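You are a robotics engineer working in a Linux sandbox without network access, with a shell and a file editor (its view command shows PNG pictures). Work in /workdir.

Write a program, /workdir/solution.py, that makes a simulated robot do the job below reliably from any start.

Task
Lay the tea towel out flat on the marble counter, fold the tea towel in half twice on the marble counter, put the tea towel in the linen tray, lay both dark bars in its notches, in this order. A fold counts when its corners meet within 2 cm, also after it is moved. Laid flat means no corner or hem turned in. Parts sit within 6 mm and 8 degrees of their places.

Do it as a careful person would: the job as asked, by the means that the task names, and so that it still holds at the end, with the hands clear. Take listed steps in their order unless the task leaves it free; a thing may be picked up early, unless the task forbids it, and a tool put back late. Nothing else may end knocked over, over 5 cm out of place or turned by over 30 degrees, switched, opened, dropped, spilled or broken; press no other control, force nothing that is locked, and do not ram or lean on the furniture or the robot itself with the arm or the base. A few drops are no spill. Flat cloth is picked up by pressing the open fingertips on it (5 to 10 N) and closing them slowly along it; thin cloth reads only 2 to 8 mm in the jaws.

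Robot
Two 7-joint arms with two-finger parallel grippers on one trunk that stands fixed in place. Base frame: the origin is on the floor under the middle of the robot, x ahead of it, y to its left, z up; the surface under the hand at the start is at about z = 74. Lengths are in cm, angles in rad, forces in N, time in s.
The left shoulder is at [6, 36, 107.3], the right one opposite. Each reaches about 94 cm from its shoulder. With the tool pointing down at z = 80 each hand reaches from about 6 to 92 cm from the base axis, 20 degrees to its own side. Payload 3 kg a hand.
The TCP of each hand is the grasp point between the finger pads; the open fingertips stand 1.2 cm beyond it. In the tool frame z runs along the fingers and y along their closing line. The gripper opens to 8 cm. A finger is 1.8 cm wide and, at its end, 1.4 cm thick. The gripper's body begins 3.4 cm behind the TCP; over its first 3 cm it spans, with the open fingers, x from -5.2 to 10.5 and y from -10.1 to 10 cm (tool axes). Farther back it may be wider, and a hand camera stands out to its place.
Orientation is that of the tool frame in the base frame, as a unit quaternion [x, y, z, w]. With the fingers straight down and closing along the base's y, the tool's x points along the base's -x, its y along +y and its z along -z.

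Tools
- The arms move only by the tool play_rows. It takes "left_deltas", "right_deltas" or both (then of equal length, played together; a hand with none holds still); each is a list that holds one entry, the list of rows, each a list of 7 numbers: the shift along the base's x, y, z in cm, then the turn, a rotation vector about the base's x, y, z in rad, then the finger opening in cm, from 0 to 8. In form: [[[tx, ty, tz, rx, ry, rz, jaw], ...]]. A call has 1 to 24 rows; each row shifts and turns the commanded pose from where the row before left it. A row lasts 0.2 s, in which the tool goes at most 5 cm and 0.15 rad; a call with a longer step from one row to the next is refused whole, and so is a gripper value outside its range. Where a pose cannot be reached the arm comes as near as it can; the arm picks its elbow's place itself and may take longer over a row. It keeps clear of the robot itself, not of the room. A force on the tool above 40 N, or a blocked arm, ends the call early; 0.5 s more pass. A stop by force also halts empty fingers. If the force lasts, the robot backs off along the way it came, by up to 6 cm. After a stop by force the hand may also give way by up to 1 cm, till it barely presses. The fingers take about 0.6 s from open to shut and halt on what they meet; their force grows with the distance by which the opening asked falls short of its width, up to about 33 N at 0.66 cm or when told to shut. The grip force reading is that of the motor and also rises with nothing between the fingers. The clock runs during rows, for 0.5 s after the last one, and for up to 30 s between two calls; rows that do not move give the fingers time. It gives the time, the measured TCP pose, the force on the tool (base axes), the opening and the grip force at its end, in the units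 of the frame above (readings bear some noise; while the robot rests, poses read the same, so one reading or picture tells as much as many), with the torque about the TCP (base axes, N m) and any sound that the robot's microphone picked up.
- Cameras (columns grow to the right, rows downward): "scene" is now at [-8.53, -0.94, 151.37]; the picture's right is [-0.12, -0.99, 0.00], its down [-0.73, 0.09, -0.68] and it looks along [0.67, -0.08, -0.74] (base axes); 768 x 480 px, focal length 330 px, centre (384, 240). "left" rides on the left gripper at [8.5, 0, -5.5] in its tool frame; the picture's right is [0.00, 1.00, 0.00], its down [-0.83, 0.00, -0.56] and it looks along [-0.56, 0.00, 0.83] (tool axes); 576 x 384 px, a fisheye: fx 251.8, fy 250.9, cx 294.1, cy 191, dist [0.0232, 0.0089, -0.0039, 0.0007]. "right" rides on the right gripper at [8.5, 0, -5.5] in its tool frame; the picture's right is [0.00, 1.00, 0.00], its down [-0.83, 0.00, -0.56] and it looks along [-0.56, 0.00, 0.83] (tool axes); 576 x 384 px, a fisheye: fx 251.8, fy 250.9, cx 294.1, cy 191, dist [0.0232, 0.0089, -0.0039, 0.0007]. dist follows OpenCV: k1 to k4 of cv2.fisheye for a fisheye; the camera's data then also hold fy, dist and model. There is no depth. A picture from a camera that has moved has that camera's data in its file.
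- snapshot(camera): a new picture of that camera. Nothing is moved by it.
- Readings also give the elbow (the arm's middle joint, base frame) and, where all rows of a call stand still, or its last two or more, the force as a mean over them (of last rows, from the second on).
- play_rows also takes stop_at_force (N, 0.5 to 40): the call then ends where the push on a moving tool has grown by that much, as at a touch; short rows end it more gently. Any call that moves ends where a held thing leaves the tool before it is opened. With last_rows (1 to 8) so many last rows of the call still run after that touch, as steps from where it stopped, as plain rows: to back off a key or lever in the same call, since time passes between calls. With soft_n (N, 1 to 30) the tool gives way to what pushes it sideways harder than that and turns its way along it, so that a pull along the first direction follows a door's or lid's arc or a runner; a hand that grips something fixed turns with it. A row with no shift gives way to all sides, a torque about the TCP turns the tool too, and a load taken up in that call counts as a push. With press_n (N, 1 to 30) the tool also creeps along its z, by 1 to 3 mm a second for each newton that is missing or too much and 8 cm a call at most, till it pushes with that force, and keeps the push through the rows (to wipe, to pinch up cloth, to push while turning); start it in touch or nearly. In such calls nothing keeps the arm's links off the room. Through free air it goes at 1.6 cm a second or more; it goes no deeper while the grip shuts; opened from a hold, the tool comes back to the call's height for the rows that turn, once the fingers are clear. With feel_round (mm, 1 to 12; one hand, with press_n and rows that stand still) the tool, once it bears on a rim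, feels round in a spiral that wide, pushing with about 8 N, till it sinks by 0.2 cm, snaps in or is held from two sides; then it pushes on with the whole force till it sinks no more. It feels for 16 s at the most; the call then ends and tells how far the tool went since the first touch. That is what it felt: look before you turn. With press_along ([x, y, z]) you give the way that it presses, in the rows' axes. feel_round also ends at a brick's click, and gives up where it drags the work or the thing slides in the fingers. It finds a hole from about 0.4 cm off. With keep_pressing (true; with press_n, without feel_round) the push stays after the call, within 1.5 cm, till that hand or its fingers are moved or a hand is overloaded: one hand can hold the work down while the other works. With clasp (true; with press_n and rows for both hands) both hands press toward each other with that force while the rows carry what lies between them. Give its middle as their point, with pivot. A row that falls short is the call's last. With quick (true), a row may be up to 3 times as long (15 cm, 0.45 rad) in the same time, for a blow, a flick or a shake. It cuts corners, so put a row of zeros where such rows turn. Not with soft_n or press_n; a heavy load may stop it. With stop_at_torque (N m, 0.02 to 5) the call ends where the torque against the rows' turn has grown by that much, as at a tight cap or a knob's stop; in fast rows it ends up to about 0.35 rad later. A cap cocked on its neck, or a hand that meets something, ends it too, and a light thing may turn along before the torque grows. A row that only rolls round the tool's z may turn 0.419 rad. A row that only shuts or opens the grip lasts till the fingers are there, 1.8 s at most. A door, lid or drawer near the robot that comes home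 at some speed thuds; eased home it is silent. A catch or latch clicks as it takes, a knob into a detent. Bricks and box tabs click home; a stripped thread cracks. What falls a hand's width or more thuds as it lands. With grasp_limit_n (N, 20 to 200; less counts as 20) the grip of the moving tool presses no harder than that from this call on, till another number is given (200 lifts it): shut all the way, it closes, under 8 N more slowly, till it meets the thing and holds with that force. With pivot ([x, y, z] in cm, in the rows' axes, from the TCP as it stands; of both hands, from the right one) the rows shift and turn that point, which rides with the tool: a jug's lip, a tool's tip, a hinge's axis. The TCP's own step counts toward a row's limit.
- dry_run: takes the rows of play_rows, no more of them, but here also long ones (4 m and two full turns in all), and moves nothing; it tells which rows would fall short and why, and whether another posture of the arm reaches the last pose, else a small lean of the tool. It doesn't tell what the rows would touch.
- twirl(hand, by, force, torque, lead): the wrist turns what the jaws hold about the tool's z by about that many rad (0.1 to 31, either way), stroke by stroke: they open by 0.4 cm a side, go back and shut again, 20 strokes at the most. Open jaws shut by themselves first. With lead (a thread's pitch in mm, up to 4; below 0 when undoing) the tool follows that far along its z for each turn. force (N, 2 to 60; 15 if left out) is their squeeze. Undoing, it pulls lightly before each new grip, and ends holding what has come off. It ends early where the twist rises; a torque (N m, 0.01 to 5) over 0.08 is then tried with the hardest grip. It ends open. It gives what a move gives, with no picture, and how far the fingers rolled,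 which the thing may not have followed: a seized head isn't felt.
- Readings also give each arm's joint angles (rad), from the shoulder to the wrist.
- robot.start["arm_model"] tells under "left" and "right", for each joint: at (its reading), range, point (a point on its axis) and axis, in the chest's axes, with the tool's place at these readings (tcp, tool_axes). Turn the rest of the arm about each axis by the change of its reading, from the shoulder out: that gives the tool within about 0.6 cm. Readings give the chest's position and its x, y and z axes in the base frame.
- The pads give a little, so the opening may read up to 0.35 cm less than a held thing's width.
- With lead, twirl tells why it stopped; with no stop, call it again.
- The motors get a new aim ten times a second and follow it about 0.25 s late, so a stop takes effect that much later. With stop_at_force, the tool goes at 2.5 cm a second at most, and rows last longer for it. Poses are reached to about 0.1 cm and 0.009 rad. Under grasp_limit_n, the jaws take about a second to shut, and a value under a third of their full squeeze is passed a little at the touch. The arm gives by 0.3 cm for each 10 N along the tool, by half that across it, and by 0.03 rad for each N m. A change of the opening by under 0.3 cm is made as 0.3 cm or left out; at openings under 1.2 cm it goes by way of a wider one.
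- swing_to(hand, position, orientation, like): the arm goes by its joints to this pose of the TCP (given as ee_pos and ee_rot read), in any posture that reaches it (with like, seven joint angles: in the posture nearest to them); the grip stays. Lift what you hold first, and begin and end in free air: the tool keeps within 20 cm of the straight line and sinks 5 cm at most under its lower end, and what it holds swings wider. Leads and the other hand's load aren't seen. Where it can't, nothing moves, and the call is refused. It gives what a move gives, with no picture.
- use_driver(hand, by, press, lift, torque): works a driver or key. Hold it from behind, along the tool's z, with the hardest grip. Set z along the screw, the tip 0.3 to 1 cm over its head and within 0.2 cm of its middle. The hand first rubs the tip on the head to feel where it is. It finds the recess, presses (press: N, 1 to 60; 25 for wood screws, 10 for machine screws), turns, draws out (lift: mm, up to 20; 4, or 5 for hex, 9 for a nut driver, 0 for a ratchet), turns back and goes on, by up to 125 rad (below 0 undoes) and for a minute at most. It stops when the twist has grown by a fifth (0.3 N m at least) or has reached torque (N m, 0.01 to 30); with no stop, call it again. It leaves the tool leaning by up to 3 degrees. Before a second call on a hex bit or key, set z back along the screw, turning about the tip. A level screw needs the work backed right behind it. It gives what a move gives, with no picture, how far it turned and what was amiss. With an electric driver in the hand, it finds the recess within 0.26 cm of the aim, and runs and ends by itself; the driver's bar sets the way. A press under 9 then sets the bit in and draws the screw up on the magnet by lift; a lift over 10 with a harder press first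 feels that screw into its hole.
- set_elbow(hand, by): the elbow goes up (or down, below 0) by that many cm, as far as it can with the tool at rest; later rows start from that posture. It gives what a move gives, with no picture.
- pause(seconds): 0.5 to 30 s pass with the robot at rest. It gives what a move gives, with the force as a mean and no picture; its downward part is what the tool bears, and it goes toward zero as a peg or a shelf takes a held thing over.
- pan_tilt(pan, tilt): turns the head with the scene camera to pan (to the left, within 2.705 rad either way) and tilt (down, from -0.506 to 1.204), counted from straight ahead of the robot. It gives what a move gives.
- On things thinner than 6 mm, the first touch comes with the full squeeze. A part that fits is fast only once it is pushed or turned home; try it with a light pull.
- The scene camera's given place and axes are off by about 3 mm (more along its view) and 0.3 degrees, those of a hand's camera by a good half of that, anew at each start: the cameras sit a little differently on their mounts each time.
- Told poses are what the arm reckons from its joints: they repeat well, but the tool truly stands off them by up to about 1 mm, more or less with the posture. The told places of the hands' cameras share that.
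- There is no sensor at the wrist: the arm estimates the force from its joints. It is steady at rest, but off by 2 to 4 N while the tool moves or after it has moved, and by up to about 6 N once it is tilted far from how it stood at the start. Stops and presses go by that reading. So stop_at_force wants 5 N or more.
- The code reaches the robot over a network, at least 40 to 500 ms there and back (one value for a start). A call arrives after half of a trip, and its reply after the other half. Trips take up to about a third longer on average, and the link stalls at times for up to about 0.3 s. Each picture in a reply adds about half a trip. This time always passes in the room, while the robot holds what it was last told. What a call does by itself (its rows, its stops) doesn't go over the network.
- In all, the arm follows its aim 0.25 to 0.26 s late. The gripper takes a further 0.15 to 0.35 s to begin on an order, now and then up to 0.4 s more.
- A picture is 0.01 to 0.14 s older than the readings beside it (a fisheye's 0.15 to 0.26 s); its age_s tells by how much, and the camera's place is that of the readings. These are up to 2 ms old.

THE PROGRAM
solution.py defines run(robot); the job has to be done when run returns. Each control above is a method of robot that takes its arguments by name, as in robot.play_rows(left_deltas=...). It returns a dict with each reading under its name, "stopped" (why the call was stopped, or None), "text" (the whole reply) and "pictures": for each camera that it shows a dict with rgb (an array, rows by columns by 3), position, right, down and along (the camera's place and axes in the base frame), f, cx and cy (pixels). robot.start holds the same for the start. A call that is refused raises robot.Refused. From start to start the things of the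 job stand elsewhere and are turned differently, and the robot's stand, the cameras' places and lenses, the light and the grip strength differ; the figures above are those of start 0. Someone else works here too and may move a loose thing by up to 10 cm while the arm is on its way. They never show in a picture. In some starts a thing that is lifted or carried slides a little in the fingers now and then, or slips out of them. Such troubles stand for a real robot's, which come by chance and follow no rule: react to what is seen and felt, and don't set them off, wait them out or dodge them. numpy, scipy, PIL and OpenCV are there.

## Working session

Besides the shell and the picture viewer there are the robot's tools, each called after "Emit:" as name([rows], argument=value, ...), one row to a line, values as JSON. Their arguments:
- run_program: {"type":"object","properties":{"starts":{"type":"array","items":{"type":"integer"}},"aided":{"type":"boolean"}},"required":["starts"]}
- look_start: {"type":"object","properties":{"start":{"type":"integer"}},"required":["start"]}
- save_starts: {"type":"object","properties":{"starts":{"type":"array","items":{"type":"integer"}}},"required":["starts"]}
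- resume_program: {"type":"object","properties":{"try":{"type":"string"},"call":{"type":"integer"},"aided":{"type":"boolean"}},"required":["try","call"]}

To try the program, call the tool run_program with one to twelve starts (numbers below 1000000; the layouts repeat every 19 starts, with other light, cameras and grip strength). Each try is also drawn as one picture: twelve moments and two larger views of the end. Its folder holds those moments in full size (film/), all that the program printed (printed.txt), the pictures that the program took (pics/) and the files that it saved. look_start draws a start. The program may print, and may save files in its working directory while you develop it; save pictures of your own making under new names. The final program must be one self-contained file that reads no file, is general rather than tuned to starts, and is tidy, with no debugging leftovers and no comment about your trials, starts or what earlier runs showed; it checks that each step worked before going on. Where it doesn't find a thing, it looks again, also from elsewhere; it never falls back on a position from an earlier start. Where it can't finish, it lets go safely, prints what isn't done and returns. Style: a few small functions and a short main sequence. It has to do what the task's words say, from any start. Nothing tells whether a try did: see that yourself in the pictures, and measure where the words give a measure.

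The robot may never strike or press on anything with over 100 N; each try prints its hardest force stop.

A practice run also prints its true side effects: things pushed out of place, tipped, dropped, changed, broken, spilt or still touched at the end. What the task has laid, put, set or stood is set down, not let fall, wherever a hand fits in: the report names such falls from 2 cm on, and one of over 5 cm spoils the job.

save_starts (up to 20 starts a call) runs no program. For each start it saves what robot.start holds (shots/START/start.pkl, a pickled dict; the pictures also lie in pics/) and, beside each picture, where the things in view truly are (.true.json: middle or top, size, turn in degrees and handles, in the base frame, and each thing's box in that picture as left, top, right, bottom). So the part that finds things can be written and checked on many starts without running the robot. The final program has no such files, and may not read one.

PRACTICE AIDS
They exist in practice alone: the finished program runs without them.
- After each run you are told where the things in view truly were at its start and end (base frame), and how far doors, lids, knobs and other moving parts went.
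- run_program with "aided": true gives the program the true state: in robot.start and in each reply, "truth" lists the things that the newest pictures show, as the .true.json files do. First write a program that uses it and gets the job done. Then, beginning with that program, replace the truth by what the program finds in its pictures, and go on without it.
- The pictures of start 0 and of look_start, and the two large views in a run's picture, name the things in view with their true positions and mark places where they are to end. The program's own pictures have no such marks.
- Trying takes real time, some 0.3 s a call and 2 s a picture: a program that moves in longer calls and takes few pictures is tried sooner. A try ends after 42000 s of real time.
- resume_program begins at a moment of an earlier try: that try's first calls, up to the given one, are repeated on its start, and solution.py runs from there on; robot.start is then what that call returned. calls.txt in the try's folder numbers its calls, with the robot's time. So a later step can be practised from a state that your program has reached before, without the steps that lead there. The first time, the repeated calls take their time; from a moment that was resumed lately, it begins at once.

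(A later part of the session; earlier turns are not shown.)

```bash
cd /workdir; cat src/p0_head.py src/p1_see.py
```

```text
"""Spread a tea towel, fold it twice, put it in the linen tray and lay two bars across it.

Lengths are in cm and angles in degrees, in the robot's base frame.
"""
from collections import namedtuple
from contextlib import suppress
from itertools import product, takewhile

import cv2
import numpy as np
from scipy import ndimage
from scipy.optimize import least_squares, minimize
from scipy.spatial.transform import Rotation

TOP = 74.0                      # height of the counter
TOUCH = 75.4                    # TCP height with the fingertips on cloth
LONG, SHORT = 45.0, 35.0        # the towel's sides
STRIPE = 1.765                  # width of its stripes
PUSH = 10                       # N with which the fingertips bear on cloth
CLEAR = 0.10                    # the worst misfit of a corner that lies open
INSET = 1.7                     # a corner is pinched this far along its hem
SPAN = 41.2                     # between the hands when they hold a long hem taut
SKEW = 0.6                      # of the spread towel, with which its layers come out even
OVERHANG = 4.0                  # of the folded towel's corner, to take it by its faces
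DIAGONAL = 38                   # angle between its diagonal and its long sides
TRAY = (28.0, 22.8)             # outer size of the tray
RIM, END_WALL = 78.6, 77.3      # heights of its notched walls and of its end walls
NOTCH, NOTCH_FLOOR = 6.0, 77.3  # how far the notches lie from its middle, and their height
BAR = (24.4, 1.6)               # length and thickness of a bar
GRIP_HEIGHT = 1.5               # of the TCP over a held bar's underside
TRIES, ROUNDS = 8, 14           # fresh starts with the towel, and rounds of looking and acting in a step
PATIENCE = 3000                 # seconds after which the towel is given up
NEAREST = 38.0                  # the hands rise freely only this far from the trunk
CRAMPED = 40.0                  # and pinch well only this far from their shoulders
HANDS = ("left", "right")
SHOULDER = {"left": np.array([6, 36, 107.3]), "right": np.array([6, -36, 107.3])}
MID_YAW = {"left": -65, "right": 35}    # the middle of each wrist's turning range
DOWN = Rotation.from_quat([0, 1, 0, 0])


class Trouble(Exception):
    """A step did not work out."""


def unit(v):
    return np.asarray(v, float) / np.linalg.norm(v)


def way(angle):
    return np.array([np.cos(np.radians(angle)), np.sin(np.radians(angle))])


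def heading(v):
    return np.degrees(np.arctan2(v[1], v[0]))


def left_of(v):
    return np.array([-v[1], v[0]])
# ---------------------------------------------------------------- seeing

def project(pic, points):
    """Pixel columns and rows of base-frame points."""
    d = points - np.asarray(pic["position"])
    x, y, z = d @ pic["right"], d @ pic["down"], d @ pic["along"]
    r = np.maximum(np.hypot(x, y), 1e-9)
    t = np.arctan2(r, z)
    if "dist" in pic:
        t = t * (1 + sum(k * t ** (2 * i + 2) for i, k in enumerate(pic["dist"])))
    else:
        t = np.tan(np.minimum(t, 1.5))
    return pic["cx"] + pic["f"] * t * x / r, pic["cy"] + pic.get("fy", pic["f"]) * t * y / r


def marble_white(rgb):
    """The log colour of the marble: the brightest large part of a picture."""
    rgb = cv2.blur(rgb.astype("f"), (5, 5))[:260].reshape(-1, 3)
    rgb = rgb[rgb.max(1) < 250]
    least = rgb.min(1)
    return np.log(np.median(rgb[least > np.percentile(least, 88)], 0) + 2)


def balanced(pic, white):
    """The picture with its log colours against the marble's."""
    return {**pic, "log": (np.log(cv2.GaussianBlur(pic["rgb"].astype("f"), (0, 0), 0.6) + 2) - white).astype("f")}


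def colours(pic, points):
    """Brightness, redness and yellowness at a grid of points, and which of them are in view."""
    u, v = project(pic, points)
    r, g, b = np.moveaxis(cv2.remap(pic["log"], u.astype("f"), v.astype("f"), cv2.INTER_LINEAR), -1, 0)
    rows, cols = pic["log"].shape[:2]
    seen = (u > 1) & (u < cols - 2) & (v > 1) & (v < rows - 2)
    if "dist" in pic:
        seen &= (np.hypot(u - pic["cx"], v - pic["cy"]) < 280) & (v < 325)
    return g, r - g, g - b, seen


class Plan:
    """A picture laid out on a level plane, with rows along x and columns along y."""

    def __init__(self, pic, low, high, z=TOP + 0.1, res=5):
        self.low, self.res = np.array(low, float), res
        self.x, self.y = np.meshgrid(*[np.arange(a, b, 1 / res) for a, b in zip(low, high)], indexing="ij")
        points = np.stack([self.x, self.y, np.full_like(self.x, z)], -1)
        self.light, self.red, self.yellow, self.seen = colours(pic, points)

    def at(self, image, points):
        return ndimage.map_coordinates(image, ((points - self.low) * self.res).T, order=1, mode="nearest")

    def points(self, mask):
        return np.stack([self.x[mask], self.y[mask]], -1)

    def grown(self, mask, width):
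        n = int(width * self.res) | 1
        return cv2.dilate(mask.astype("u1"), cv2.getStructuringElement(cv2.MORPH_ELLIPSE, (n, n))) > 0

    def opened(self, mask, width):
        return self.grown(~self.grown(~mask, width), width)

    def closed(self, mask, width):
        return ~self.opened(~mask, width)


def largest(mask):
    labels, count = ndimage.label(mask)
    return labels == 1 + np.argmax(np.bincount(labels.ravel(), minlength=2)[1:]) if count else mask


class Cloth(Plan):
    """A plan of the towel: tone runs from 0 (no cloth) to 1 (red check), mask is its outline."""

    def __init__(self, pic, counter, z=TOP + 0.1):
        super().__init__(pic, (counter.front - 10, counter.left - 110), (counter.front + 50, counter.left + 6), z)
        beside = (self.x < counter.front + 0.3) | (self.y > counter.left - 0.3)
        checks = self.opened((self.red > 0.55) & (self.yellow < 0.25) & self.seen & ~beside, 0.5)
        near = self.grown(largest(self.grown(checks, 5)), 4.5)
        tint = self.red + 0.8 * self.yellow
        marble = (self.seen & ~near & ~beside & (np.abs(tint) < 0.15) & (self.light > -1.2)).astype("f")
        spread = lambda image: cv2.GaussianBlur(image, (0, 0), 4 * self.res)
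        tint = tint - spread(tint * marble) / (spread(marble) + 1e-4)
        self.tone = (np.log1p(np.clip(tint, 0, 1) / 0.1) / np.log1p(10)).astype("f")
        dull = self.light + self.red < np.where(beside, -0.5, -1.0)
        other = ((self.yellow > np.where(beside, 0.14, 0.2)) | dull) & (self.red < 0.7)
        self.tone[~self.seen | ~near | self.opened(other, 0.3)] = 0
        body = self.opened((self.tone > 0.36) & (self.red > self.yellow) & ~beside, 0.5)
        self.mask = ndimage.binary_fill_holes(largest(self.opened(self.closed(body, 2.4), 1.0)))


def check_pattern(p, q, reds, firsts=(1.32, 1.615)):
    """The tone at p along the long hem and q along the short hem from a corner.

    reds tells for both hems whether the first stripe across them is a red one.
    """
    a, b = [0.5 + (0.5 - red) * np.tanh(2.7 * np.sin(np.pi * (np.maximum(s, 0.5) - first) / STRIPE))
            for s, red, first in zip((p, q), reds, firsts)]
    inside = (1 + np.tanh(p / 0.2)) * (1 + np.tanh(q / 0.2)) / 4
    return inside * np.minimum(0.22 + 0.3 * (a + b) + 0.4 * a * b, 1)


def corner_weight(p, q):
    """How much each spot round a corner counts: most of all the bare marble next to it."""
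    edge = np.minimum(p, q)
    weight = (edge > -2) * (np.maximum(p, q) < 5.2) * np.exp(-(p * p + q * q) / 25) * np.where(edge < -0.3, 2, 1)
    return weight / weight.sum()


Corner = namedtuple("Corner", "at long short misfit")


def fit_corner(cloth, at, long, short, reds):
    """Refine a corner's place and the directions of its hems against the check pattern."""
    p, q = np.mgrid[-1.9:5.2:0.25, -1.9:5.2:0.25].reshape(2, -1)
    model, weight = check_pattern(p, q, reds), corner_weight(p, q)
    spots = lambda s: s[:2] + np.outer(p, s[2:4]) + np.outer(q, s[4:])

    def residual(s):
        error = cloth.at(cloth.tone, spots(s)) - model
        stretch = [np.hypot(*s[2:4]) - 1, np.hypot(*s[4:]) - 1, 0.15 * s[2:4] @ s[4:]]
        return np.r_[np.sqrt(weight) * (error - np.clip(weight @ error, -0.1, 0.1)), 0.3 * np.array(stretch)]

    s = least_squares(residual, np.r_[at, long, short], x_scale=[1, 1, .2, .2, .2, .2], max_nfev=25).x
    unseen = weight @ (1 - cloth.at(cloth.seen.astype("f"), spots(s)))
    return Corner(s[:2], unit(s[2:4]), unit(s[4:]), np.linalg.norm(residual(s)) + 0.3 * unseen)


def find_corners(cloth, limit):
    """The towel's corners that lie open on the marble, the clearest first."""
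    offsets = np.moveaxis(np.mgrid[-7:7.01:2 / cloth.res, -7:7.01:2 / cloth.res], 0, -1)
    small = cv2.GaussianBlur(cloth.tone, (0, 0), 1)[::2, ::2]
    blur = lambda image, kernel: cv2.filter2D(image, -1, kernel.astype("f"), borderType=cv2.BORDER_CONSTANT)
    hems = [np.array([way(a), way(a + span)]) for a in range(0, 360, 10) for span in (78, 98)]
    fits = []
    for reds in product((0, 1), repeat=2):
        errors = []
        for hem in hems:
            p, q = np.moveaxis(offsets @ np.linalg.inv(hem), -1, 0)
            model, weight = check_pattern(p, q, reds, (1.47, 1.47)), corner_weight(p, q)
            errors.append(blur(small ** 2, weight) - 2 * blur(small, weight * model) + (weight * model ** 2).sum())
        error, best = np.min(errors, 0), np.argmin(errors, 0)
        dips = np.argwhere((error == ndimage.minimum_filter(error, 5)) & (error < 0.035))
        for dip in sorted(dips, key=lambda d: error[tuple(d)])[:4]:
            at, (u, v) = cloth.low + dip * 2 / cloth.res, hems[best[tuple(dip)]]
            fits += [fit_corner(cloth, at, u, v, reds), fit_corner(cloth, at, v, u, reds[::-1])]
    corners = []
    for fit in sorted(fits, key=lambda c: c.misfit):
        if fit.misfit < limit and all(np.linalg.norm(fit.at - c.at) > 4 for c in corners):
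            corners.append(fit)
    return corners


def lies_on_top(cloth, corner):
    """Whether the checks run on unbroken along a corner's long hem, as they do where no other layer covers it."""
    def follow(reds):
        shape, misfits = np.r_[corner.at, corner.long, corner.short, np.zeros(4)], []
        for reach in range(6, 19, 3):
            p, q = np.mgrid[0.3:reach:0.3, 0.3:5:0.3].reshape(2, -1)
            model, basis = check_pattern(p, q, reds), np.c_[p ** 0, p, q, p * p / 100, p * q / 100]

            def residual(s):
                error = cloth.at(cloth.tone, basis @ s.reshape(5, 2)) - model
                stretch = np.array([np.hypot(*s[2:4]), np.hypot(*s[4:6])]) - 1
                return np.r_[(error - error.mean()) / np.sqrt(p.size), 0.3 * stretch, 0.02 * s[6:]]

            shape = least_squares(residual, shape, x_scale=[1, 1, .1, .1, .2, .2, 1, 1, 1, 1], max_nfev=15).x
            misfits.append(np.linalg.norm(residual(shape)))
        return misfits

    return min(map(follow, product((0, 1), repeat=2)))[-1] < 0.115


def tip_of(cloth, outward):
    """The point of the towel that stands out farthest in a direction, and the area of its last 5 cm."""
    points = cloth.points(cloth.opened(cloth.mask, 2))
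    depth = (points @ outward).max() - points @ outward
    band = points[np.abs(depth - 2) < 1]
    aside = np.abs((band - points[depth.argmin()]) @ left_of(outward))
    return band[aside < aside.min() + 6].mean(0) + 2 * outward, (depth < 5).sum() / cloth.res ** 2


def outline(cloth, beyond=0.0):
    """The towel's corners, from straight lines along its four sides where they lie past x = beyond."""
    body = cloth.closed(cloth.mask, 6)
    rim = cloth.points(body & cloth.grown(~body, 0.6))
    box, lines = cv2.boxPoints(cv2.minAreaRect(rim.astype("f"))), []
    for a, b in zip(box, np.roll(box, -1, 0)):
        along, across = ((rim - (a + b) / 2) @ v for v in (unit(b - a), left_of(unit(b - a))))
        side = rim[(np.abs(along) < np.linalg.norm(b - a) / 2 - 2) & (np.abs(across) < 3.5) & (rim[:, 0] > beyond)]
        if len(side) < 10:
            raise Trouble("the towel is out of shape")
        u, v, x, y = cv2.fitLine(side.astype("f"), cv2.DIST_L1, 0, 0.01, 0.001).ravel()
        lines.append([-v, u, v * x - u * y])
    meets = np.cross(lines, np.roll(lines, 1, 0)).astype(float)
    return meets[:, :2] / meets[:, 2:]


def in_order(quad, ahead):
    """A quadrangle's near left, near right, far right and far left corner, as seen looking along ahead."""
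    ways = np.array([way(heading(ahead) + turn) for turn in (135, -135, -45, 45)])
    return quad[np.argmax(ways @ np.array([unit(corner - quad.mean(0)) for corner in quad]).T, 1)]


def sides(quad):
    return np.linalg.norm(quad - np.roll(quad, -1, 0), axis=1)


def check_size(quad, length, width, slack):
    if (np.abs(sides(quad) - [length, width] * 2).reshape(2, 2) > slack).any():
        raise Trouble("the towel is out of shape")
    return quad


Sheet = namedtuple("Sheet", "at misfit flaw")


def whole_pattern(p, q, reds):
    """The tone at p along the towel's length and q along its width from its middle."""
    a, b = [0.5 + (0.5 - red) * np.tanh(2.7 * np.sin(np.pi * s / STRIPE)) for s, red in zip((p, q), reds)]
    inside = (1 + np.tanh((LONG / 2 - np.abs(p)) / 0.2)) * (1 + np.tanh((SHORT / 2 - np.abs(q)) / 0.2)) / 4
    return inside * np.minimum(0.22 + 0.3 * (a + b) + 0.4 * a * b, 1)


def fit_checks(cloth, guess, p, q, front=0.0, back=np.inf):
    """Bend a grid of the towel's check pattern on to the cloth that lies between two values of x.

    The guess holds the place of the towel's middle and the ways of p and q.
    The result gives the places of the pattern's points, and the mean and the worst misfit.
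    """
    terms = lambda p, q: np.polynomial.legendre.legvander2d(np.divide(p, LONG / 2), np.divide(q, SHORT / 2), (6, 5))
    basis, orders = terms(p, q).reshape(p.size, -1), np.add.outer(range(7), range(6)).ravel()

    def refine(shape, model, order, blur):
        tone = cv2.GaussianBlur(cloth.tone, (0, 0), blur * cloth.res)
        slopes, stiffness = np.gradient(tone, 1 / cloth.res), np.tile(np.where(orders > order, 1e6, 1 + orders ** 2 / 4), 2)
        for _ in range(12):
            spots = basis @ shape
            on_top = spots[:, 0] > front
            error = (ndimage.gaussian_filter(model, blur / 0.4).ravel() - cloth.at(tone, spots)) * on_top
            slope = np.hstack([basis * (cloth.at(s, spots) * on_top)[:, None] for s in slopes])
            shape = shape + np.linalg.solve(slope.T @ slope + np.diag(stiffness), slope.T @ error).reshape(2, -1).T
        return error.std(), shape, model, (error * (spots[:, 0] < back)).reshape(p.shape)

    start = np.linalg.lstsq(basis, np.c_[np.ones(p.size), p.ravel(), q.ravel()] @ guess, rcond=None)[0]
    fit = min((refine(start, whole_pattern(p, q, reds), 2, 0.5) for reds in product((0, 1), repeat=2)), key=lambda f: f[0])
    for order, blur in ((4, 0.5), (11, 0.2)):
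        fit = refine(fit[1], fit[2], order, blur)
    misfit, shape, _, error = fit
    return Sheet(lambda p, q: (terms(p, q) @ shape).squeeze(), misfit, np.sqrt(ndimage.gaussian_filter(error ** 2, 1.5).max()))


def fit_sheet(cloth, site):
    """The pattern of the spread towel, with p to the left and q to the back; a far hem with no room may be uneven."""
    near_left, near_right, far_right, far_left = check_size(in_order(outline(cloth), way(0)), LONG, SHORT, 7)
    back, room = unit(far_left + far_right - near_left - near_right), site.back - site.front - SHORT + 1.5
    guess = [(far_left + far_right - SHORT * back) / 2, (far_left - far_right) / LONG, back]
    return fit_checks(cloth, guess, *np.mgrid[-23.2:23.3:0.4, -18.2:18.3:0.4], site.front + 0.6, site.back + 2 * room)


def lengthwise(quad):
    """The way from a quadrangle's near side to its far one."""
    return unit(quad[2:].sum(0) - quad[:2].sum(0))


def fit_pack(cloth, quad):
    """The pattern of the twice folded towel's top layer, with p and q toward its near left corner."""
    ways = np.array([-lengthwise(quad), left_of(lengthwise(quad))])
    return fit_checks(cloth, [quad.mean(0) - (LONG / 4, SHORT / 4) @ ways, *ways], *np.mgrid[2:21.7:0.4, 2:16.5:0.4])


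def sheet_corners(sheet, inset=0.0):
    """The near left, near right, far right and far left corner, or the points so far inside of both hems."""
    return sheet.at(np.array([1, -1, -1, 1]) * (LONG / 2 - inset), np.array([-1, -1, 1, 1]) * (SHORT / 2 - inset))


def skew(sheet):
    """How far the far hem lies to the left of the near one."""
    near_left, near_right, far_right, far_left = sheet_corners(sheet)
    excess = np.linalg.norm(near_right - far_left) - np.linalg.norm(near_left - far_right)
    return excess * np.hypot(LONG, SHORT) / LONG / 2


def unevenness(sheet):
    """The worst sign of a crease, a turned-in corner or a turned-in hem: below 1 on a towel that lies flat."""
    quad = sheet_corners(sheet)
    tips = 6 * np.sqrt(2) - np.linalg.norm(quad - sheet_corners(sheet, 6), axis=1)
    return max(sheet.flaw / 0.26, tips.max() / 0.85, np.max([LONG, SHORT] * 2 - sides(quad)) / 1.0)
```

```bash
cd /workdir; cat src/p3_move.py src/p5_fold.py
```

```text
# ---------------------------------------------------------------- moving

def pose(at, z, yaw, lean=0.0, pitch=0.0):
    """A hand's pose: it faces the heading yaw; its fingers point down, but to the right by lean and ahead by pitch."""
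    return np.array([at[0], at[1], z, yaw, lean, pitch], float)


def raised(spot, z):
    return pose(spot, z, *spot[3:])


def reach(hand, at):
    return np.linalg.norm(at[:2] - SHOULDER[hand][:2])


def wrist_turn(hand, yaw):
    """The heading as it lies within the hand's turning range."""
    return (yaw - MID_YAW[hand] + 180) % 360 - 180 + MID_YAW[hand]


Edge = namedtuple("Edge", "at along inward dip", defaults=[0.0])


def over(hand, edge, z):
    """The pose over a point of an edge, with the jaws across it and tilted down outside it by its dip."""
    return pose(edge.at, z, wrist_turn(hand, heading(edge.along)), -edge.dip * left_of(edge.along) @ edge.inward)


def orientation(hand, spot):
    """The tool's orientation for a pose, tipped outward where the arm is too short for it and inward where cramped."""
    out, angles = spot[:3] - SHOULDER[hand], np.arange(-40, 80) * 0.015
    turn = Rotation.from_euler("xyz", [-spot[4], -spot[5], spot[3]], degrees=True) * DOWN
    tips = Rotation.from_rotvec(np.outer(angles, unit([out[1], -out[0], 0]))) * turn
    fingers = tips.apply([0, 0, 1])
    wrist = out - 20.7 * fingers
    along = (wrist * fingers).sum(1)
    stretch = np.hypot(along, np.linalg.norm(wrist - along[:, None] * fingers, axis=1) - 8.8)
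    strain = np.abs(stretch - np.clip(stretch, np.clip(spot[2] - 58, 19, 27), 70))
    return tips[int(np.argmin(strain + 0.5 * np.abs(angles)))]


class Arms:
    """Both arms and the cameras."""

    def __init__(self, robot):
        self.robot, self.state = robot, dict(robot.start)
        self.jaw = {hand: self.opening(hand) * (self.opening(hand) > 2) for hand in HANDS}
        self.white = {}

    def at(self, hand):
        return np.array(self.state[hand + "_ee_pos"], float)

    def turn(self, hand):
        return Rotation.from_quat(self.state[hand + "_ee_rot"])

    def here(self, hand, z=None):
        """The upright pose nearest to the hand's, at height z if that is given."""
        q = (self.turn(hand) * DOWN.inv()).as_quat()
        yaw = wrist_turn(hand, np.degrees(2 * np.arctan2(q[2], q[3])))
        return pose(self.at(hand), z or self.at(hand)[2], yaw)

    def aloft(self, hand, z):
        """The upright pose over the hand, at height z or more."""
        x, y, height, yaw = self.here(hand)[:4]
        return pose((max(x, NEAREST), y), max(z, height), yaw)

    def opening(self, hand):
        return min(self.state[hand + "_opening"], 8.0)

    def holds(self, hand):
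        return self.jaw[hand] == 0 and self.opening(hand) > 0.08

    def play(self, rows, **options):
        """Play rows for one or both hands and tell whether they were cut short."""
        for first in range(0, max(map(len, rows.values()), default=0), 24):
            deltas = {hand + "_deltas": [np.asarray(r[first:first + 24], float).tolist()] for hand, r in rows.items()}
            try:
                self.state.update(self.robot.play_rows(**deltas, **options))
            except self.robot.Refused as refusal:
                raise Trouble(f"a move was refused: {refusal}") from refusal
            if self.state["stopped"]:
                return True
        return False

    def leg(self, hand, start, turn, end, count):
        """The rows that take a hand from a pose, held at the given turn, to another."""
        extra = (turn * orientation(hand, start).inv()).as_rotvec()
        turns = Rotation.concatenate([Rotation.from_rotvec(extra * (1 - s)) * orientation(hand, start + (end - start) * s)
                                      for s in np.linspace(0, 1, count + 1)])
        shift = np.tile((end - start)[:3] / count, (count, 1))
        return np.c_[shift, (turns[1:] * turns[:-1].inv()).as_rotvec(), np.full(count, self.jaw[hand])]

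    def rows(self, paths, step):
        """The rows that take the hands through their lists of poses together."""
        rows, starts = {hand: [] for hand in paths}, {hand: (self.here(hand), self.turn(hand)) for hand in paths}
        for ends in zip(*paths.values()):
            count, excess = 1, 2
            while excess > 1 and count < 200:
                legs = {hand: self.leg(hand, *starts[hand], end, count) for hand, end in zip(paths, ends)}
                excess = max(np.linalg.norm(leg[:, :6].reshape(-1, 2, 3) / [[step], [0.145]], axis=2).max()
                             for leg in legs.values())
                count = int(np.ceil(count * excess))
            for hand, end in zip(paths, ends):
                rows[hand] += list(legs[hand])
                starts[hand] = end, orientation(hand, end)
        return rows

    def move(self, step=4.8, **paths):
        """Move the hands through their lists of poses, by at most step in a row."""
        if self.play(self.rows(paths, step)):
            raise Trouble(self.state["stopped"].split(";")[0])
        for hand, path in paths.items():
            if np.linalg.norm(self.at(hand) - path[-1][:3]) > 1.5:
                raise Trouble(f"the {hand} hand did not get where it was sent")

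    def feel(self, force, **paths):
        """Move slowly and tell whether a push of that force ended the move."""
        return self.play(self.rows(paths, 0.5), stop_at_force=force)

    def shift(self, **ways):
        """Shift the hands as they are turned."""
        count = 1 + int(max(map(np.linalg.norm, ways.values())) / 2.5)
        self.play({hand: [[*np.divide(by, count), 0, 0, 0, self.jaw[hand]]] * count for hand, by in ways.items()})

    def grip(self, width, *hands):
        self.jaw.update(dict.fromkeys(hands, width))
        self.shift(**dict.fromkeys(hands, (0, 0, 0)))

    def press(self, force, **steps):
        """Bear down on what lies under the fingertips, then go on through rows while pressing.

        The push is lighter near the shoulder, where the arm is stiff and a sliding fingertip judders.
        """
        if min(reach(hand, self.at(hand)) for hand in steps) < CRAMPED - 3:
            force = min(force, 6)
        steps = {hand: [[0] * 6 + [self.jaw[hand]]] * 4 + rows for hand, rows in steps.items()}
        for first in range(0, max(map(len, steps.values())), 24):
            self.play({hand: rows[first:first + 24] for hand, rows in steps.items()}, press_n=force)

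    def touch_down(self, **spots):
        """Bring the hands to just over their poses, or to whatever the fingertips meet first."""
        self.move(**{hand: [raised(spot, max(self.at(hand)[2] - 4, 80.5)), raised(spot, 80.5)] for hand, spot in spots.items()})
        self.feel(10, **{hand: [raised(spot, spot[2] + 0.8)] for hand, spot in spots.items()})

    def pinch(self, width, **edges):
        """Press the open fingertips on the cloth and close them along it, farther in if they catch nothing.

        One finger sweeps an edge inward against the other. Where an edge has no inward, both close alike.
        """
        widths, step = np.linspace(width, 1.4, round((width - 1.4) / 0.6) + 1, retstep=True)
        for beyond, dip in ((2, 0), (1.3, 2), (-0.3, 0)):
            self.jaw.update(dict.fromkeys(edges, width))
            self.touch_down(**{hand: over(hand, Edge(at + (width / 2 - beyond) * inward, along, inward, max(dip, least)), TOUCH)
                               for hand, (at, along, inward, least) in edges.items()})
            self.press(PUSH, **{hand: [[*edge.inward * -step / 2, 0, 0, 0, 0, w] for w in widths[1:]]
                                for hand, edge in edges.items()})
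            self.grip(0, *edges)
            edges = {hand: edge for hand, edge in edges.items() if not self.holds(hand)}
            if not edges:
                return
        raise Trouble("the pinch caught no cloth")

    def rise(self, *hands, z=88):
        self.move(**{hand: [self.here(hand, max(81.5, self.at(hand)[2])), self.aloft(hand, z)] for hand in hands})

    def release(self, width, *hands):
        self.grip(width, *hands)
        self.rise(*hands)

    def stroke(self, force, width, **paths):
        """Press the fingertips on something at the first of some poses and slide it through the others."""
        self.jaw.update(dict.fromkeys(paths, width))
        self.move(**{hand: [raised(path[0], 88)] for hand, path in paths.items()})
        self.touch_down(**{hand: path[0] for hand, path in paths.items()})
        self.press(force, **self.rows({hand: [raised(spot, self.at(hand)[2]) for spot in path[1:]]
                                       for hand, path in paths.items()}, 0.6))
        self.rise(*paths)

    def attempts(self, count):
        """Count attempts for as long as there is time for them."""
        return takewhile(lambda _: self.state["t"] < PATIENCE, range(count))

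    def rest(self, seconds):
        self.state.update(self.robot.pause(seconds=seconds))

    def look(self, camera):
        pic = self.robot.snapshot(camera=camera)["pictures"][camera]
        if camera not in self.white:
            self.white[camera] = marble_white(pic["rgb"])
        return balanced(pic, self.white[camera])


# ---------------------------------------------------------------- folding

def see_pack(arms, site, hand, at, inward, z=TOP + 0.7):
    """A plan of the twice folded towel and its corners, as seen looking inward from its short open end."""
    cloth = view(arms, site, hand, at, z + 24, z)
    return cloth, check_size(in_order(outline(cloth, site.front + 0.9), inward), SHORT / 2, LONG / 2, 2.5)


def fold_once(arms, site, sheet):
    """Lift the towel by the middles of its short hems and lay it down doubled, with its open side to the robot.

    Its hems come up over the counter's edge, which keeps their corners from turning under.
    """
    edges = {}
    for hand, side in zip(HANDS, (1, -1)):
        at, behind = sheet.at([side * (LONG / 2 - 2.5)] * 2, [0, 4])
        edges[hand] = Edge(at, -side * left_of(unit(behind - at)), np.zeros(2))
    arms.jaw.update(left=4.8, right=4.8)
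    arms.move(**{hand: [over(hand, edge, 92)] for hand, edge in edges.items()})
    arms.pinch(4.8, **edges)
    left, right = arms.at("left"), arms.at("right")
    span, edge, x = np.linalg.norm(left - right), site.front, site.front + 20.5
    arms.move(step=3, **abreast(site.lane, span, ((left[0] + right[0]) / 2, 94), (edge - 4, 94)))
    arms.rest(1)
    arms.move(step=2.5, **abreast(site.lane, span, (edge - 4, 89.5), (edge + 3, 89.5), (edge + 10, 87, 10),
                                  (x - 6, 81, 25), (x - 3.5, 77.7, 25), (x, 77.6, 25)))


def fold_again(arms, site):
    """Let go of the fold's right end and swing its left end round on to it."""
    left, right = arms.at("left")[:2], arms.at("right")[:2]
    middle, half = (left + right) / 2, np.linalg.norm(left - right) / 2
    arms.release(6, "right")
    arms.move(right=[parked(site, "right")])
    arc = ((0, 0.975, 5, 10), (25, 0.9, 8, 2), (60, 0.85, 10, 0), (110, 0.85, 10, -4), (140, 0.9, 8, -14),
           (160, 0.965, 5.5, -21), (180, 1, 3.8, -25))
    arms.move(step=2.5, left=[pose(middle + share * half * way(90 + turn), TOP + height, turn - 90, lean)
                              for turn, share, height, lean in arc])
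    arms.release(6, "left")


def brush(arms, quad):
    """Brush a wave out of the top layer, from the fold toward the open corner, without bearing on it."""
    inward = lengthwise(quad)
    at = lambda way_on, z: pose(quad[3] - 4.5 * left_of(inward) - way_on * inward, z, heading(-inward))
    arms.jaw["left"] = 4
    arms.move(left=[at(4, 82)])
    arms.move(step=1, left=[at(4, TOP + 2.1), at(LONG / 2 + 2, TOP + 2.1)])
    arms.rise("left")


def check_folded(arms, site):
    """Make sure that the top layer covers the others evenly, and give the folded towel's corners."""
    for _ in range(3):
        cloth, quad = see_pack(arms, site, "left", (site.front + 12, site.lane - 11), way(90))
        top = fit_pack(cloth, quad)
        log("   pack", R(top.at(LONG / 2, SHORT / 2) - quad[0]), R(top.at(LONG / 2, 0) - quad[1]))
        if top.misfit < 0.05 and np.linalg.norm(top.at(LONG / 2, SHORT / 2) - quad[0]) < 1.7:
            return quad
        brush(arms, quad)
    raise Trouble("the corners do not meet")


# ---------------------------------------------------------------- into the tray

def see_tray(arms, site, looks=0):
    """The tray's pose and the picture that shows it, from other places after many looks."""
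    arms.jaw["right"] = 8
    for x, y in np.roll([(11, -86), (11, -78), (11, -94), (20, -86)], -max(looks - 4, 0), 0):
        arms.move(right=[pose((site.front + x, site.left + y), 106, 0)])
        pic = arms.look("right")
        for tray in find_boxes(pic, site, TRAY_BOX):
            return tray, pic
    raise Trouble("the tray does not show")


def slide_to_edge(arms, site, quad):
    """Turn and slide the folded towel till its four corners stand out over the counter's edge; give their y."""
    goal = np.array([site.front - OVERHANG - 0.3, site.lane - 9])
    for slack in (0.6, 0.6, 0.7, 0.9):
        corner, inward = quad[0], unit(quad[2] - quad[0])
        turn = heading(inward) / 2
        if abs(corner[0] - site.front + OVERHANG) < slack and abs(turn) < 7 * slack:
            return corner[1]
        arms.stroke(8, 8, left=(pose(corner + 12 * inward, TOUCH, turn), pose(goal + 12 * way(0), TOUCH, -turn)))
        _, quad = see_pack(arms, site, "left", goal + 14 * way(0), way(DIAGONAL))
    raise Trouble("the towel does not slide to the edge")


def scoop_pose(site, y, back, down, width):
    """The pose with the lower fingertip so far back and down from the counter's edge, and the upper one over the cloth.

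    The hand lies as flat as the trunk lets it.
    """
    lean = np.clip(3.5 * (site.front - max(back, 1.9) - 18), 25, 65)
    fingers, upward = way(lean - 90), way(lean)
    tip = np.array([site.front - back, TOP - min(down, max(width * upward[1] - 2.1, 0.3))])
    x, z = tip - 1.2 * fingers + width / 2 * upward
    return pose((x, y), z, 90, lean)


def take_corners(arms, site, y):
    """Scoop the overhanging corners up with the lower finger, grip them by their faces and lift the towel."""
    scoop = np.array([(1.0, 4.4, 8), (1.1, 3.4, 7), (1.5, 2.3, 6), (1.9, 1.3, 5), (1.9, 0.5, 4),
                      (1.2, 0.3, 3.4), (0.6, 0.2, 2.8), (0.6, 0, 2), (0.6, -0.1, 1.4)])
    entry, path = scoop_pose(site, y, 4.5, 4.4, 8), [scoop_pose(site, y, *row) for row in scoop]
    at = lambda x, z, lean: pose((site.front + x, y), z, 90, lean)
    arms.jaw["right"] = 8
    arms.move(left=[parked(site, "left")] * 2, right=[at(8, 94, 0), raised(entry, 82)])
    arms.move(step=2, right=[entry, path[0]])
    arms.play({"right": np.c_[np.diff(path, axis=0)[:, :3], np.zeros((len(path) - 1, 3)), scoop[1:, 2]]})
    arms.grip(0, "right")
    if arms.opening("right") < 0.3:
        arms.grip(4, "right")
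        arms.move(step=2, right=[raised(entry, 82)])
        raise Trouble("the grip missed the corners")
    arms.move(step=2.5, right=[at(0, 81, path[0][4] - 10), at(5, 93, 20), at(14, 104, 0)])


def put_in_tray(arms, site, pack):
    """Lift the folded towel by its corners and lay it down along its diagonal, into a near corner of the tray."""
    y = slide_to_edge(arms, site, pack)
    tray, _ = see_tray(arms, site)
    take_corners(arms, site, y)
    toward = tray.angle - DIAGONAL
    at = lambda distance, z, lean=0: pose(tray.at + (distance - 14.5) * way(toward), z, toward + 90, lean)
    first, *path, last = LANDING
    arms.move(step=3, right=[at(*first)])
    arms.rest(1)
    arms.move(step=2, right=[at(*point) for point in path])
    arms.feel(10, right=[at(*last)])
    arms.release(4, "right")


def check_stowed(arms, site):
    """Make sure that the towel lies neatly folded in the tray."""
    tray, _ = see_tray(arms, site)
    cloth, quad = see_pack(arms, site, "right", tray.at - (2, 0), way(tray.angle), TOP + 1.5)
    if np.linalg.norm(quad.mean(0) - tray.at) > 3.5 or fit_pack(cloth, quad).misfit > 0.09:
        raise Trouble("the towel does not lie neatly in the tray")


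def stow_towel(arms, site):
    """Spread the towel, fold it twice and put it in the tray, starting over where a step goes wrong."""
    for _ in arms.attempts(TRIES):
        try:
            fold_once(arms, site, spread(arms, site))
            fold_again(arms, site)
            put_in_tray(arms, site, check_folded(arms, site))
            return check_stowed(arms, site)
        except Trouble as trouble:
            print("Starting over with the towel:", trouble)
            put_down(arms, site)
    raise Trouble("the towel is not folded and in the tray, and no bar is laid")
```

```bash
cd /workdir; cat src/p4_towel.py
```

```text
# ---------------------------------------------------------------- finding the way about

Site = namedtuple("Site", "front left back lane")


def first_sight(arms):
    for tilt in (0.85, 0.7, 1.0, 0.85):
        counter = find_counter(arms.look("scene"))
        if counter:
            return counter
        arms.robot.pan_tilt(pan=0, tilt=tilt)
    raise Trouble("the marble counter does not show")


def look_with_both(arms, x, y, z):
    arms.move(left=[pose((x, y + 22), z, 0)], right=[pose((x, y - 22), z, 0)])
    arms.rest(0.5)
    return [arms.look(hand) for hand in HANDS]


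def survey(arms):
    """The marble's edges, how far back it is free, and the y of the middle of the towel's place."""
    rough = first_sight(arms)
    fronts = [seen.front for seen in map(find_counter, look_with_both(arms, rough.front + 11, rough.left - 50, 107))
              if seen and abs(seen.front - rough.front - 1.5) < 2.5]
    counter = Counter(max(fronts, default=rough.front + 1.5) + 0.25, rough.left)
    card = find_card(look_with_both(arms, counter.front + 23, counter.left - 46, 116), counter)
    lane = np.clip(counter.left - 34, 8, 21)
    back = min([counter.front + 45] + [x for x, y in card if y > lane - 24])
    return Site(*counter, max(back, counter.front + 30), lane)


def parked(site, hand):
    return pose((site.front + 10, site.lane + {"left": 26, "right": -44}[hand]), 104, 0)


def see_cloth(arms, site, hand, z=TOP + 0.1):
    cloth = Cloth(arms.look(hand), site, z)
    if cloth.mask.sum() < 60 * cloth.res ** 2:
        raise Trouble("the towel does not show")
    return cloth


def view(arms, site, hand, at, height, z=TOP + 0.1):
    """The towel at the level z, as one hand's camera sees it from over a place."""
    arms.jaw[hand] = 1.5
    arms.move(**{hand: [pose((max(at[0], NEAREST), at[1]), height, 0)]})
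    return see_cloth(arms, site, hand, z)


def overview(arms, site):
    """The towel as seen from over its place, or else from over the tray."""
    arms.move(right=[parked(site, "right")])
    with suppress(Trouble):
        cloth = view(arms, site, "left", (site.front + 12, site.lane + 2), 107)
        if cloth.points(cloth.mask)[:, 1].mean() > site.lane - 28:
            return cloth
    arms.move(left=[parked(site, "left")])
    return view(arms, site, "right", (site.front + 12, site.lane - 44), 107)


def abreast(y, span, *points):
    """Paths for both hands, facing each other, through points (x, z) or (x, z, tilt of the fingers toward the robot)."""
    return {hand: [pose((x, y + side * span / 2), z, -90 * side, side * sum(tilt)) for x, z, *tilt in points]
            for hand, side in zip(HANDS, (1, -1))}


def put_down(arms, site):
    """Lower what cloth the hands hold on to the counter, and take them clear."""
    apart = arms.at("left") - arms.at("right")
    if np.linalg.norm(apart) < 22:
        arms.grip(4, "left")
        arms.shift(left=[*14 * unit(apart[:2]), 3])
    laden = {hand: arms.aloft(hand, 88) for hand in HANDS
             if arms.holds(hand) and (arms.at(hand)[2] > 82 or arms.at(hand)[0] < site.front)}
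    idle = [hand for hand in HANDS if hand not in laden]
    if idle:
        with suppress(Trouble):
            arms.release(4, *idle)
            arms.move(**{hand: [parked(site, hand)] for hand in idle})
    if laden:
        shift = site.lane - np.mean([start[1] for start in laden.values()])
        with suppress(Trouble):
            arms.move(step=3, **{hand: [start] + [pose((site.front + 14, start[1] + shift), z, start[3]) for z in (start[2], 81)]
                                 for hand, start in laden.items()})
        with suppress(Trouble):
            arms.release(4, *laden)


# ---------------------------------------------------------------- spreading the towel

def long_edge(corner):
    """The point of the long hem that is pinched to hold a corner."""
    across = left_of(corner.long)
    return Edge(corner.at + INSET * corner.long, corner.long, across * np.sign(across @ corner.short))


def handed(corner, hand):
    """The corner with that hem taken as its long one which the hand would hold at the front of the flat towel."""
    if (left_of(corner.long) @ corner.short > 0) == (hand == "left"):
        return corner
    return corner._replace(long=corner.short, short=corner.long)


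def can_pinch(site, hand, corner):
    spot = over(hand, long_edge(handed(corner, hand)), TOUCH)
    return (reach(hand, spot) < 80 and abs(spot[3] - MID_YAW[hand]) < 155
            and site.front - 1.5 < spot[0] < site.back - 9)


def draw_in(arms, site, hand, corner):
    """Slide a corner inward if it lies too near the shoulder, or so near the counter's edge that a finger would miss the top."""
    edge = long_edge(corner)
    lack = site.front + 0.3 - (edge.at - 2 * edge.inward)[0]
    slide = (lack + 1.5) * way(0) * (lack > 0)
    while reach(hand, edge.at + slide) < CRAMPED:
        slide += 2 * way(-50 * np.sign(SHOULDER[hand][1]))
    if slide.any():
        x, y = corner.at + 5 * unit(corner.long + corner.short)
        at = np.array([max(x, site.front + 2), y])
        arms.stroke(PUSH, 0, **{hand: (pose(at, TOUCH, 0), pose(at + slide, TOUCH, 0))})
    return corner._replace(at=corner.at + slide)


def pinch_corners(arms, site, **corners):
    """Hover over the corners and pinch them if they lie open in a close picture; tell whether they did."""
    corners = {hand: draw_in(arms, site, hand, handed(corner, hand)) for hand, corner in corners.items()}
    arms.jaw.update(dict.fromkeys(corners, 6))
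    arms.move(**{hand: [over(hand, long_edge(corner), z) for z in (max(arms.at(hand)[2] - 8, 88), 87)]
                 for hand, corner in corners.items()})
    edges = {}
    for hand, corner in corners.items():
        again = [handed(c, hand) for c in find_corners(Cloth(arms.look(hand), site), CLEAR)]
        again = [c for c in again if np.linalg.norm(c.at - corner.at) < 4 and c.long @ corner.long > 0.7]
        if not again:
            return False
        edges[hand] = long_edge(again[0])
    arms.pinch(4.8, **edges)
    return True


def pinch_tip(arms, hand, cloth, outward):
    """Pinch the part of the towel that stands out farthest in a direction."""
    along = way(MID_YAW[hand] + (heading(outward) - MID_YAW[hand]) % 180 - 90)
    edge = Edge(tip_of(cloth, outward)[0], along, -outward)
    arms.move(**{hand: [over(hand, edge, max(arms.at(hand)[2] - 8, 92))]})
    arms.pinch(5.4, **{hand: edge})


def pinch_flap(arms, site, cloth):
    """Pinch one of the narrowest tips of the towel's outline with the left hand."""
    tips = [(outward, *tip_of(cloth, outward)) for outward in map(way, range(0, 360, 15))]
    tips = [(area * np.random.uniform(1, 1.5), outward) for outward, (x, y), area in tips
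            if site.front + 1 - 2 * outward[0] < x < site.back - 9 and site.lane - 24 < y < site.left - 3]
    if not tips:
        return fetch_towel(arms, site, cloth)
    pinch_tip(arms, "left", cloth, min(tips, key=lambda tip: tip[0])[1])


def fetch_towel(arms, site, cloth):
    """Pinch a towel that has strayed from its place anywhere, to bring it back."""
    points = cloth.points(~cloth.grown(~cloth.mask, 3) & (cloth.x > site.front + 1))
    if not len(points):
        raise Trouble("the towel is out of reach")
    at = points[np.argmin(np.linalg.norm(points - points.mean(0) - np.random.normal(0, 2, 2), axis=1))]
    hand = "left" if at[1] > site.lane - 20 else "right"
    arms.move(**{other: [pose((max(at[0], NEAREST), at[1]), 100, 0) if other == hand else parked(site, other)] for other in HANDS})
    arms.pinch(6, **{hand: Edge(at, way(0), np.zeros(2))})
    arms.rise(hand, z=122)
    raise Trouble("the towel has to come back to its place")


def trail(arms, site, path):
    """Hang the towel from the left hand and draw it along the counter, so that its lowest corner trails behind.

    The path holds points (y, z), with y counted from where it ends. The towel hangs free at the second one.
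    """
    x, end = site.front + 13, min(site.left - 4, site.lane + 28)
    spots = [pose((x, end + y), z, -90) for y, z in path]
    arms.move(left=[pose((x, arms.at("left")[1]), 104, arms.here("left")[3]), *spots[:2]], right=[parked(site, "right")] * 3)
    arms.rest(1)
    arms.move(step=3, left=spots[2:])


def pinch_tail(arms, site):
    """Trail the towel, lower down if it hangs short, and pinch its end with the right hand."""
    for path in (((-39, 138), (-54, 136), (-50, 132), (-21, 122), (0, 101)),
                 ((-25, 118), (-40, 114), (-37, 107), (-18, 94), (0, 80))):
        trail(arms, site, path)
        head = arms.at("left")[1]
        cloth = view(arms, site, "right", (site.front + 11, head - 42), 102)
        if head - tip_of(cloth, way(-90))[0][1] > 22:
            return pinch_tip(arms, "right", cloth, way(-90))
    raise Trouble("the towel does not trail")


def lay_diagonal(arms, site):
    """Stretch the towel, held by opposite corners, and lay it as a triangle whose free corners point at the robot."""
    y, span = min(site.lane + 29, site.left - 5) - 25, np.clip(np.linalg.norm(arms.at("left") - arms.at("right")), 27.5, 46)
    near, far = max(site.front - 3, NEAREST - 2), min(site.front + 30, site.back - 7)
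    arms.rise("right", z=82)
    arms.move(**abreast(y, span, (site.front + 10, 108), (near, 106)))
    arms.feel(8, **abreast(y, 51, (near, 106)))
    span = arms.at("left")[1] - arms.at("right")[1] - 2
    arms.move(step=2.5, **abreast(y, span, (near, 100), (near + 7, 96), (far, 84)))
    arms.release(4, "right")


def pinch_mate(arms, site):
    """Pinch the triangle's free corner that shares a long hem with the one in the left hand, if it lies on top."""
    held = arms.at("left")[:2]
    cloth = view(arms, site, "right", (site.front + 9, held[1] - 36), 101)
    for corner in (handed(c, "right") for c in find_corners(cloth, CLEAR)):
        hem = held - corner.at
        if (SHORT + 0.5 < np.linalg.norm(hem) < LONG + 1 and hem[0] > 7 and unit(hem) @ corner.long > 0.8
                and can_pinch(site, "right", corner) and lies_on_top(cloth, corner)):
            return pinch_corners(arms, site, right=corner)
    return False


def lay_flat(arms, site):
    """Hang the towel by its long hem and lay it down toward the robot."""
    arms.rise(*HANDS, z=84)
    arms.move(**abreast(site.lane, 35, (site.front + 14, 115)))
    arms.feel(10, **abreast(site.lane, SPAN, (site.front + 14, 115)))
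    span = arms.at("left")[1] - arms.at("right")[1]
    if span < 38:
        raise Trouble("the hands hold no long hem")
    x = np.clip(site.back + 2.5, site.front + 37.5, site.front + 42)
    arms.move(step=3, **abreast(site.lane, span, (x, 113, -10), (x, 110.5, -10)))
    arms.rest(1.5)
    arms.move(step=3.5, **abreast(site.lane, span, (x - 8, 105.5, -10), (x - 33.5, 79.8),
                                  (min(x - 33.5, front_line(site) + 4), 79.8)))
    arms.release(5, *HANDS)


def front_line(site):
    """The x at which the spread towel's near hem belongs: behind the counter's edge if there is room for that."""
    return np.clip(site.back - SHORT - 0.5, site.front - 2.5, site.front + 1.5)


def slide_sheet(arms, site, points, x):
    """Press on the spread towel at two points and slide them till they lie abreast at x."""
    goals = np.c_[[x, x], site.lane + np.array([0.5, -0.5]) * np.linalg.norm(points[0] - points[1])]
    arms.stroke(PUSH, 8, **{hand: (pose(at, TOUCH, 0), pose(goal, TOUCH, 0)) for hand, at, goal in zip(HANDS, points, goals)})


def smooth(arms, site, sheet):
    """Slide the towel till its near hem hangs over the counter's edge and falls open, and draw it back."""
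    slide_sheet(arms, site, sheet.at([14, -14], [-8.5] * 2), site.front + 2)
    depth = min(30, site.back - 5 - front_line(site))
    slide_sheet(arms, site, np.array([(site.front - 7 + depth, site.lane + y) for y in (14, -14)]), front_line(site) + depth)


def square_up(arms, site, sheet):
    """Slide the spread towel on to its place."""
    depth = 9 if sheet_corners(sheet)[:2, 0].mean() > front_line(site) + 2 else min(28, site.back - 6 - front_line(site))
    slide_sheet(arms, site, sheet.at([14, -14], [depth - SHORT / 2] * 2), front_line(site) + depth + 0.5)


def unskew(arms, site, sheet, by):
    """Stretch the spread towel's shorter diagonal, so that its far hem goes so far to the left."""
    depth = min(SHORT - 4, site.back - 6 - sheet_corners(sheet)[:2, 0].mean())
    left, right = sheet.at([LONG / 2 - 4, 4 - LONG / 2], np.array([depth, 4])[::1 if by > 0 else -1] - SHORT / 2)
    pull = (0.5 + 0.5 * abs(by)) * unit(left - right)
    arms.stroke(PUSH, 0, left=(pose(left, TOUCH, 0), pose(left + pull, TOUCH, 0)),
                right=(pose(right, TOUCH, 0), pose(right - pull, TOUCH, 0)))


def spread_by_hem(arms, site, cloth, sheet):
    """Lay a nearly flat towel down anew by its two near corners, if they lie open."""
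    corners = find_corners(cloth, CLEAR + 0.03)
    hem = {hand: c for hand, at in zip(HANDS, sheet_corners(sheet)) for c in corners
           if np.linalg.norm(c.at - at) < 2 and can_pinch(site, hand, c)}
    if len(hem) < 2 or not pinch_corners(arms, site, **hem):
        return False
    lay_flat(arms, site)
    return True


def spread_by_corner(arms, site, cloth):
    """From one corner, get the one opposite, then the other end of its long hem, and lay the towel down.

    Where a corner does not show, the towel is left stretched out, which brings others to light.
    """
    corners = [c for c in find_corners(cloth, CLEAR + 0.02) if can_pinch(site, "left", c) and c.at[1] > site.lane - 20]
    corners.sort(key=lambda c: c.misfit + 0.02 * (handed(c, "left") is not c) + 0.002 * (c.at[0] - c.at[1]))
    arms.move(right=[arms.aloft("right", 95), parked(site, "right")])
    by_corner = any(pinch_corners(arms, site, left=corner) for corner in corners[:3])
    if not by_corner:
        pinch_flap(arms, site, overview(arms, site))
    pinch_tail(arms, site)
    lay_diagonal(arms, site)
    if by_corner and pinch_mate(arms, site):
        lay_flat(arms, site)
    else:
        arms.release(4, "left")


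def in_place(site, sheet):
    near = sheet_corners(sheet)[:2]
    behind = near[:, 0] - front_line(site)
    return -1.8 < behind.min() and behind.max() < 7 and np.ptp(behind) < 5 and abs(near[:, 1].mean() - site.lane) < 6


def spread(arms, site):
    """Lay the towel out flat, and give how it lies."""
    remedies = 0
    for done in arms.attempts(ROUNDS):
        cloth, sheet = overview(arms, site), None
        with suppress(Trouble):
            sheet = fit_sheet(cloth, site)
        try:
            if not sheet or sheet.misfit > 0.11 or remedies > 3:
                remedies = 0
                spread_by_corner(arms, site, cloth)
            elif unevenness(sheet) > 1 + min(0.08 * done, 0.5):
                remedies += 1
                if remedies % 2 or not spread_by_hem(arms, site, cloth, sheet):
                    smooth(arms, site, sheet)
            elif not in_place(site, sheet):
                square_up(arms, site, sheet)
            elif abs(skew(sheet) - SKEW) > 0.5 + 0.05 * done:
                unskew(arms, site, sheet, SKEW - skew(sheet))
            else:
                return sheet
        except Trouble as trouble:
            print("Spreading the towel again:", trouble)
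            put_down(arms, site)
    raise Trouble("the towel is not laid flat")
```

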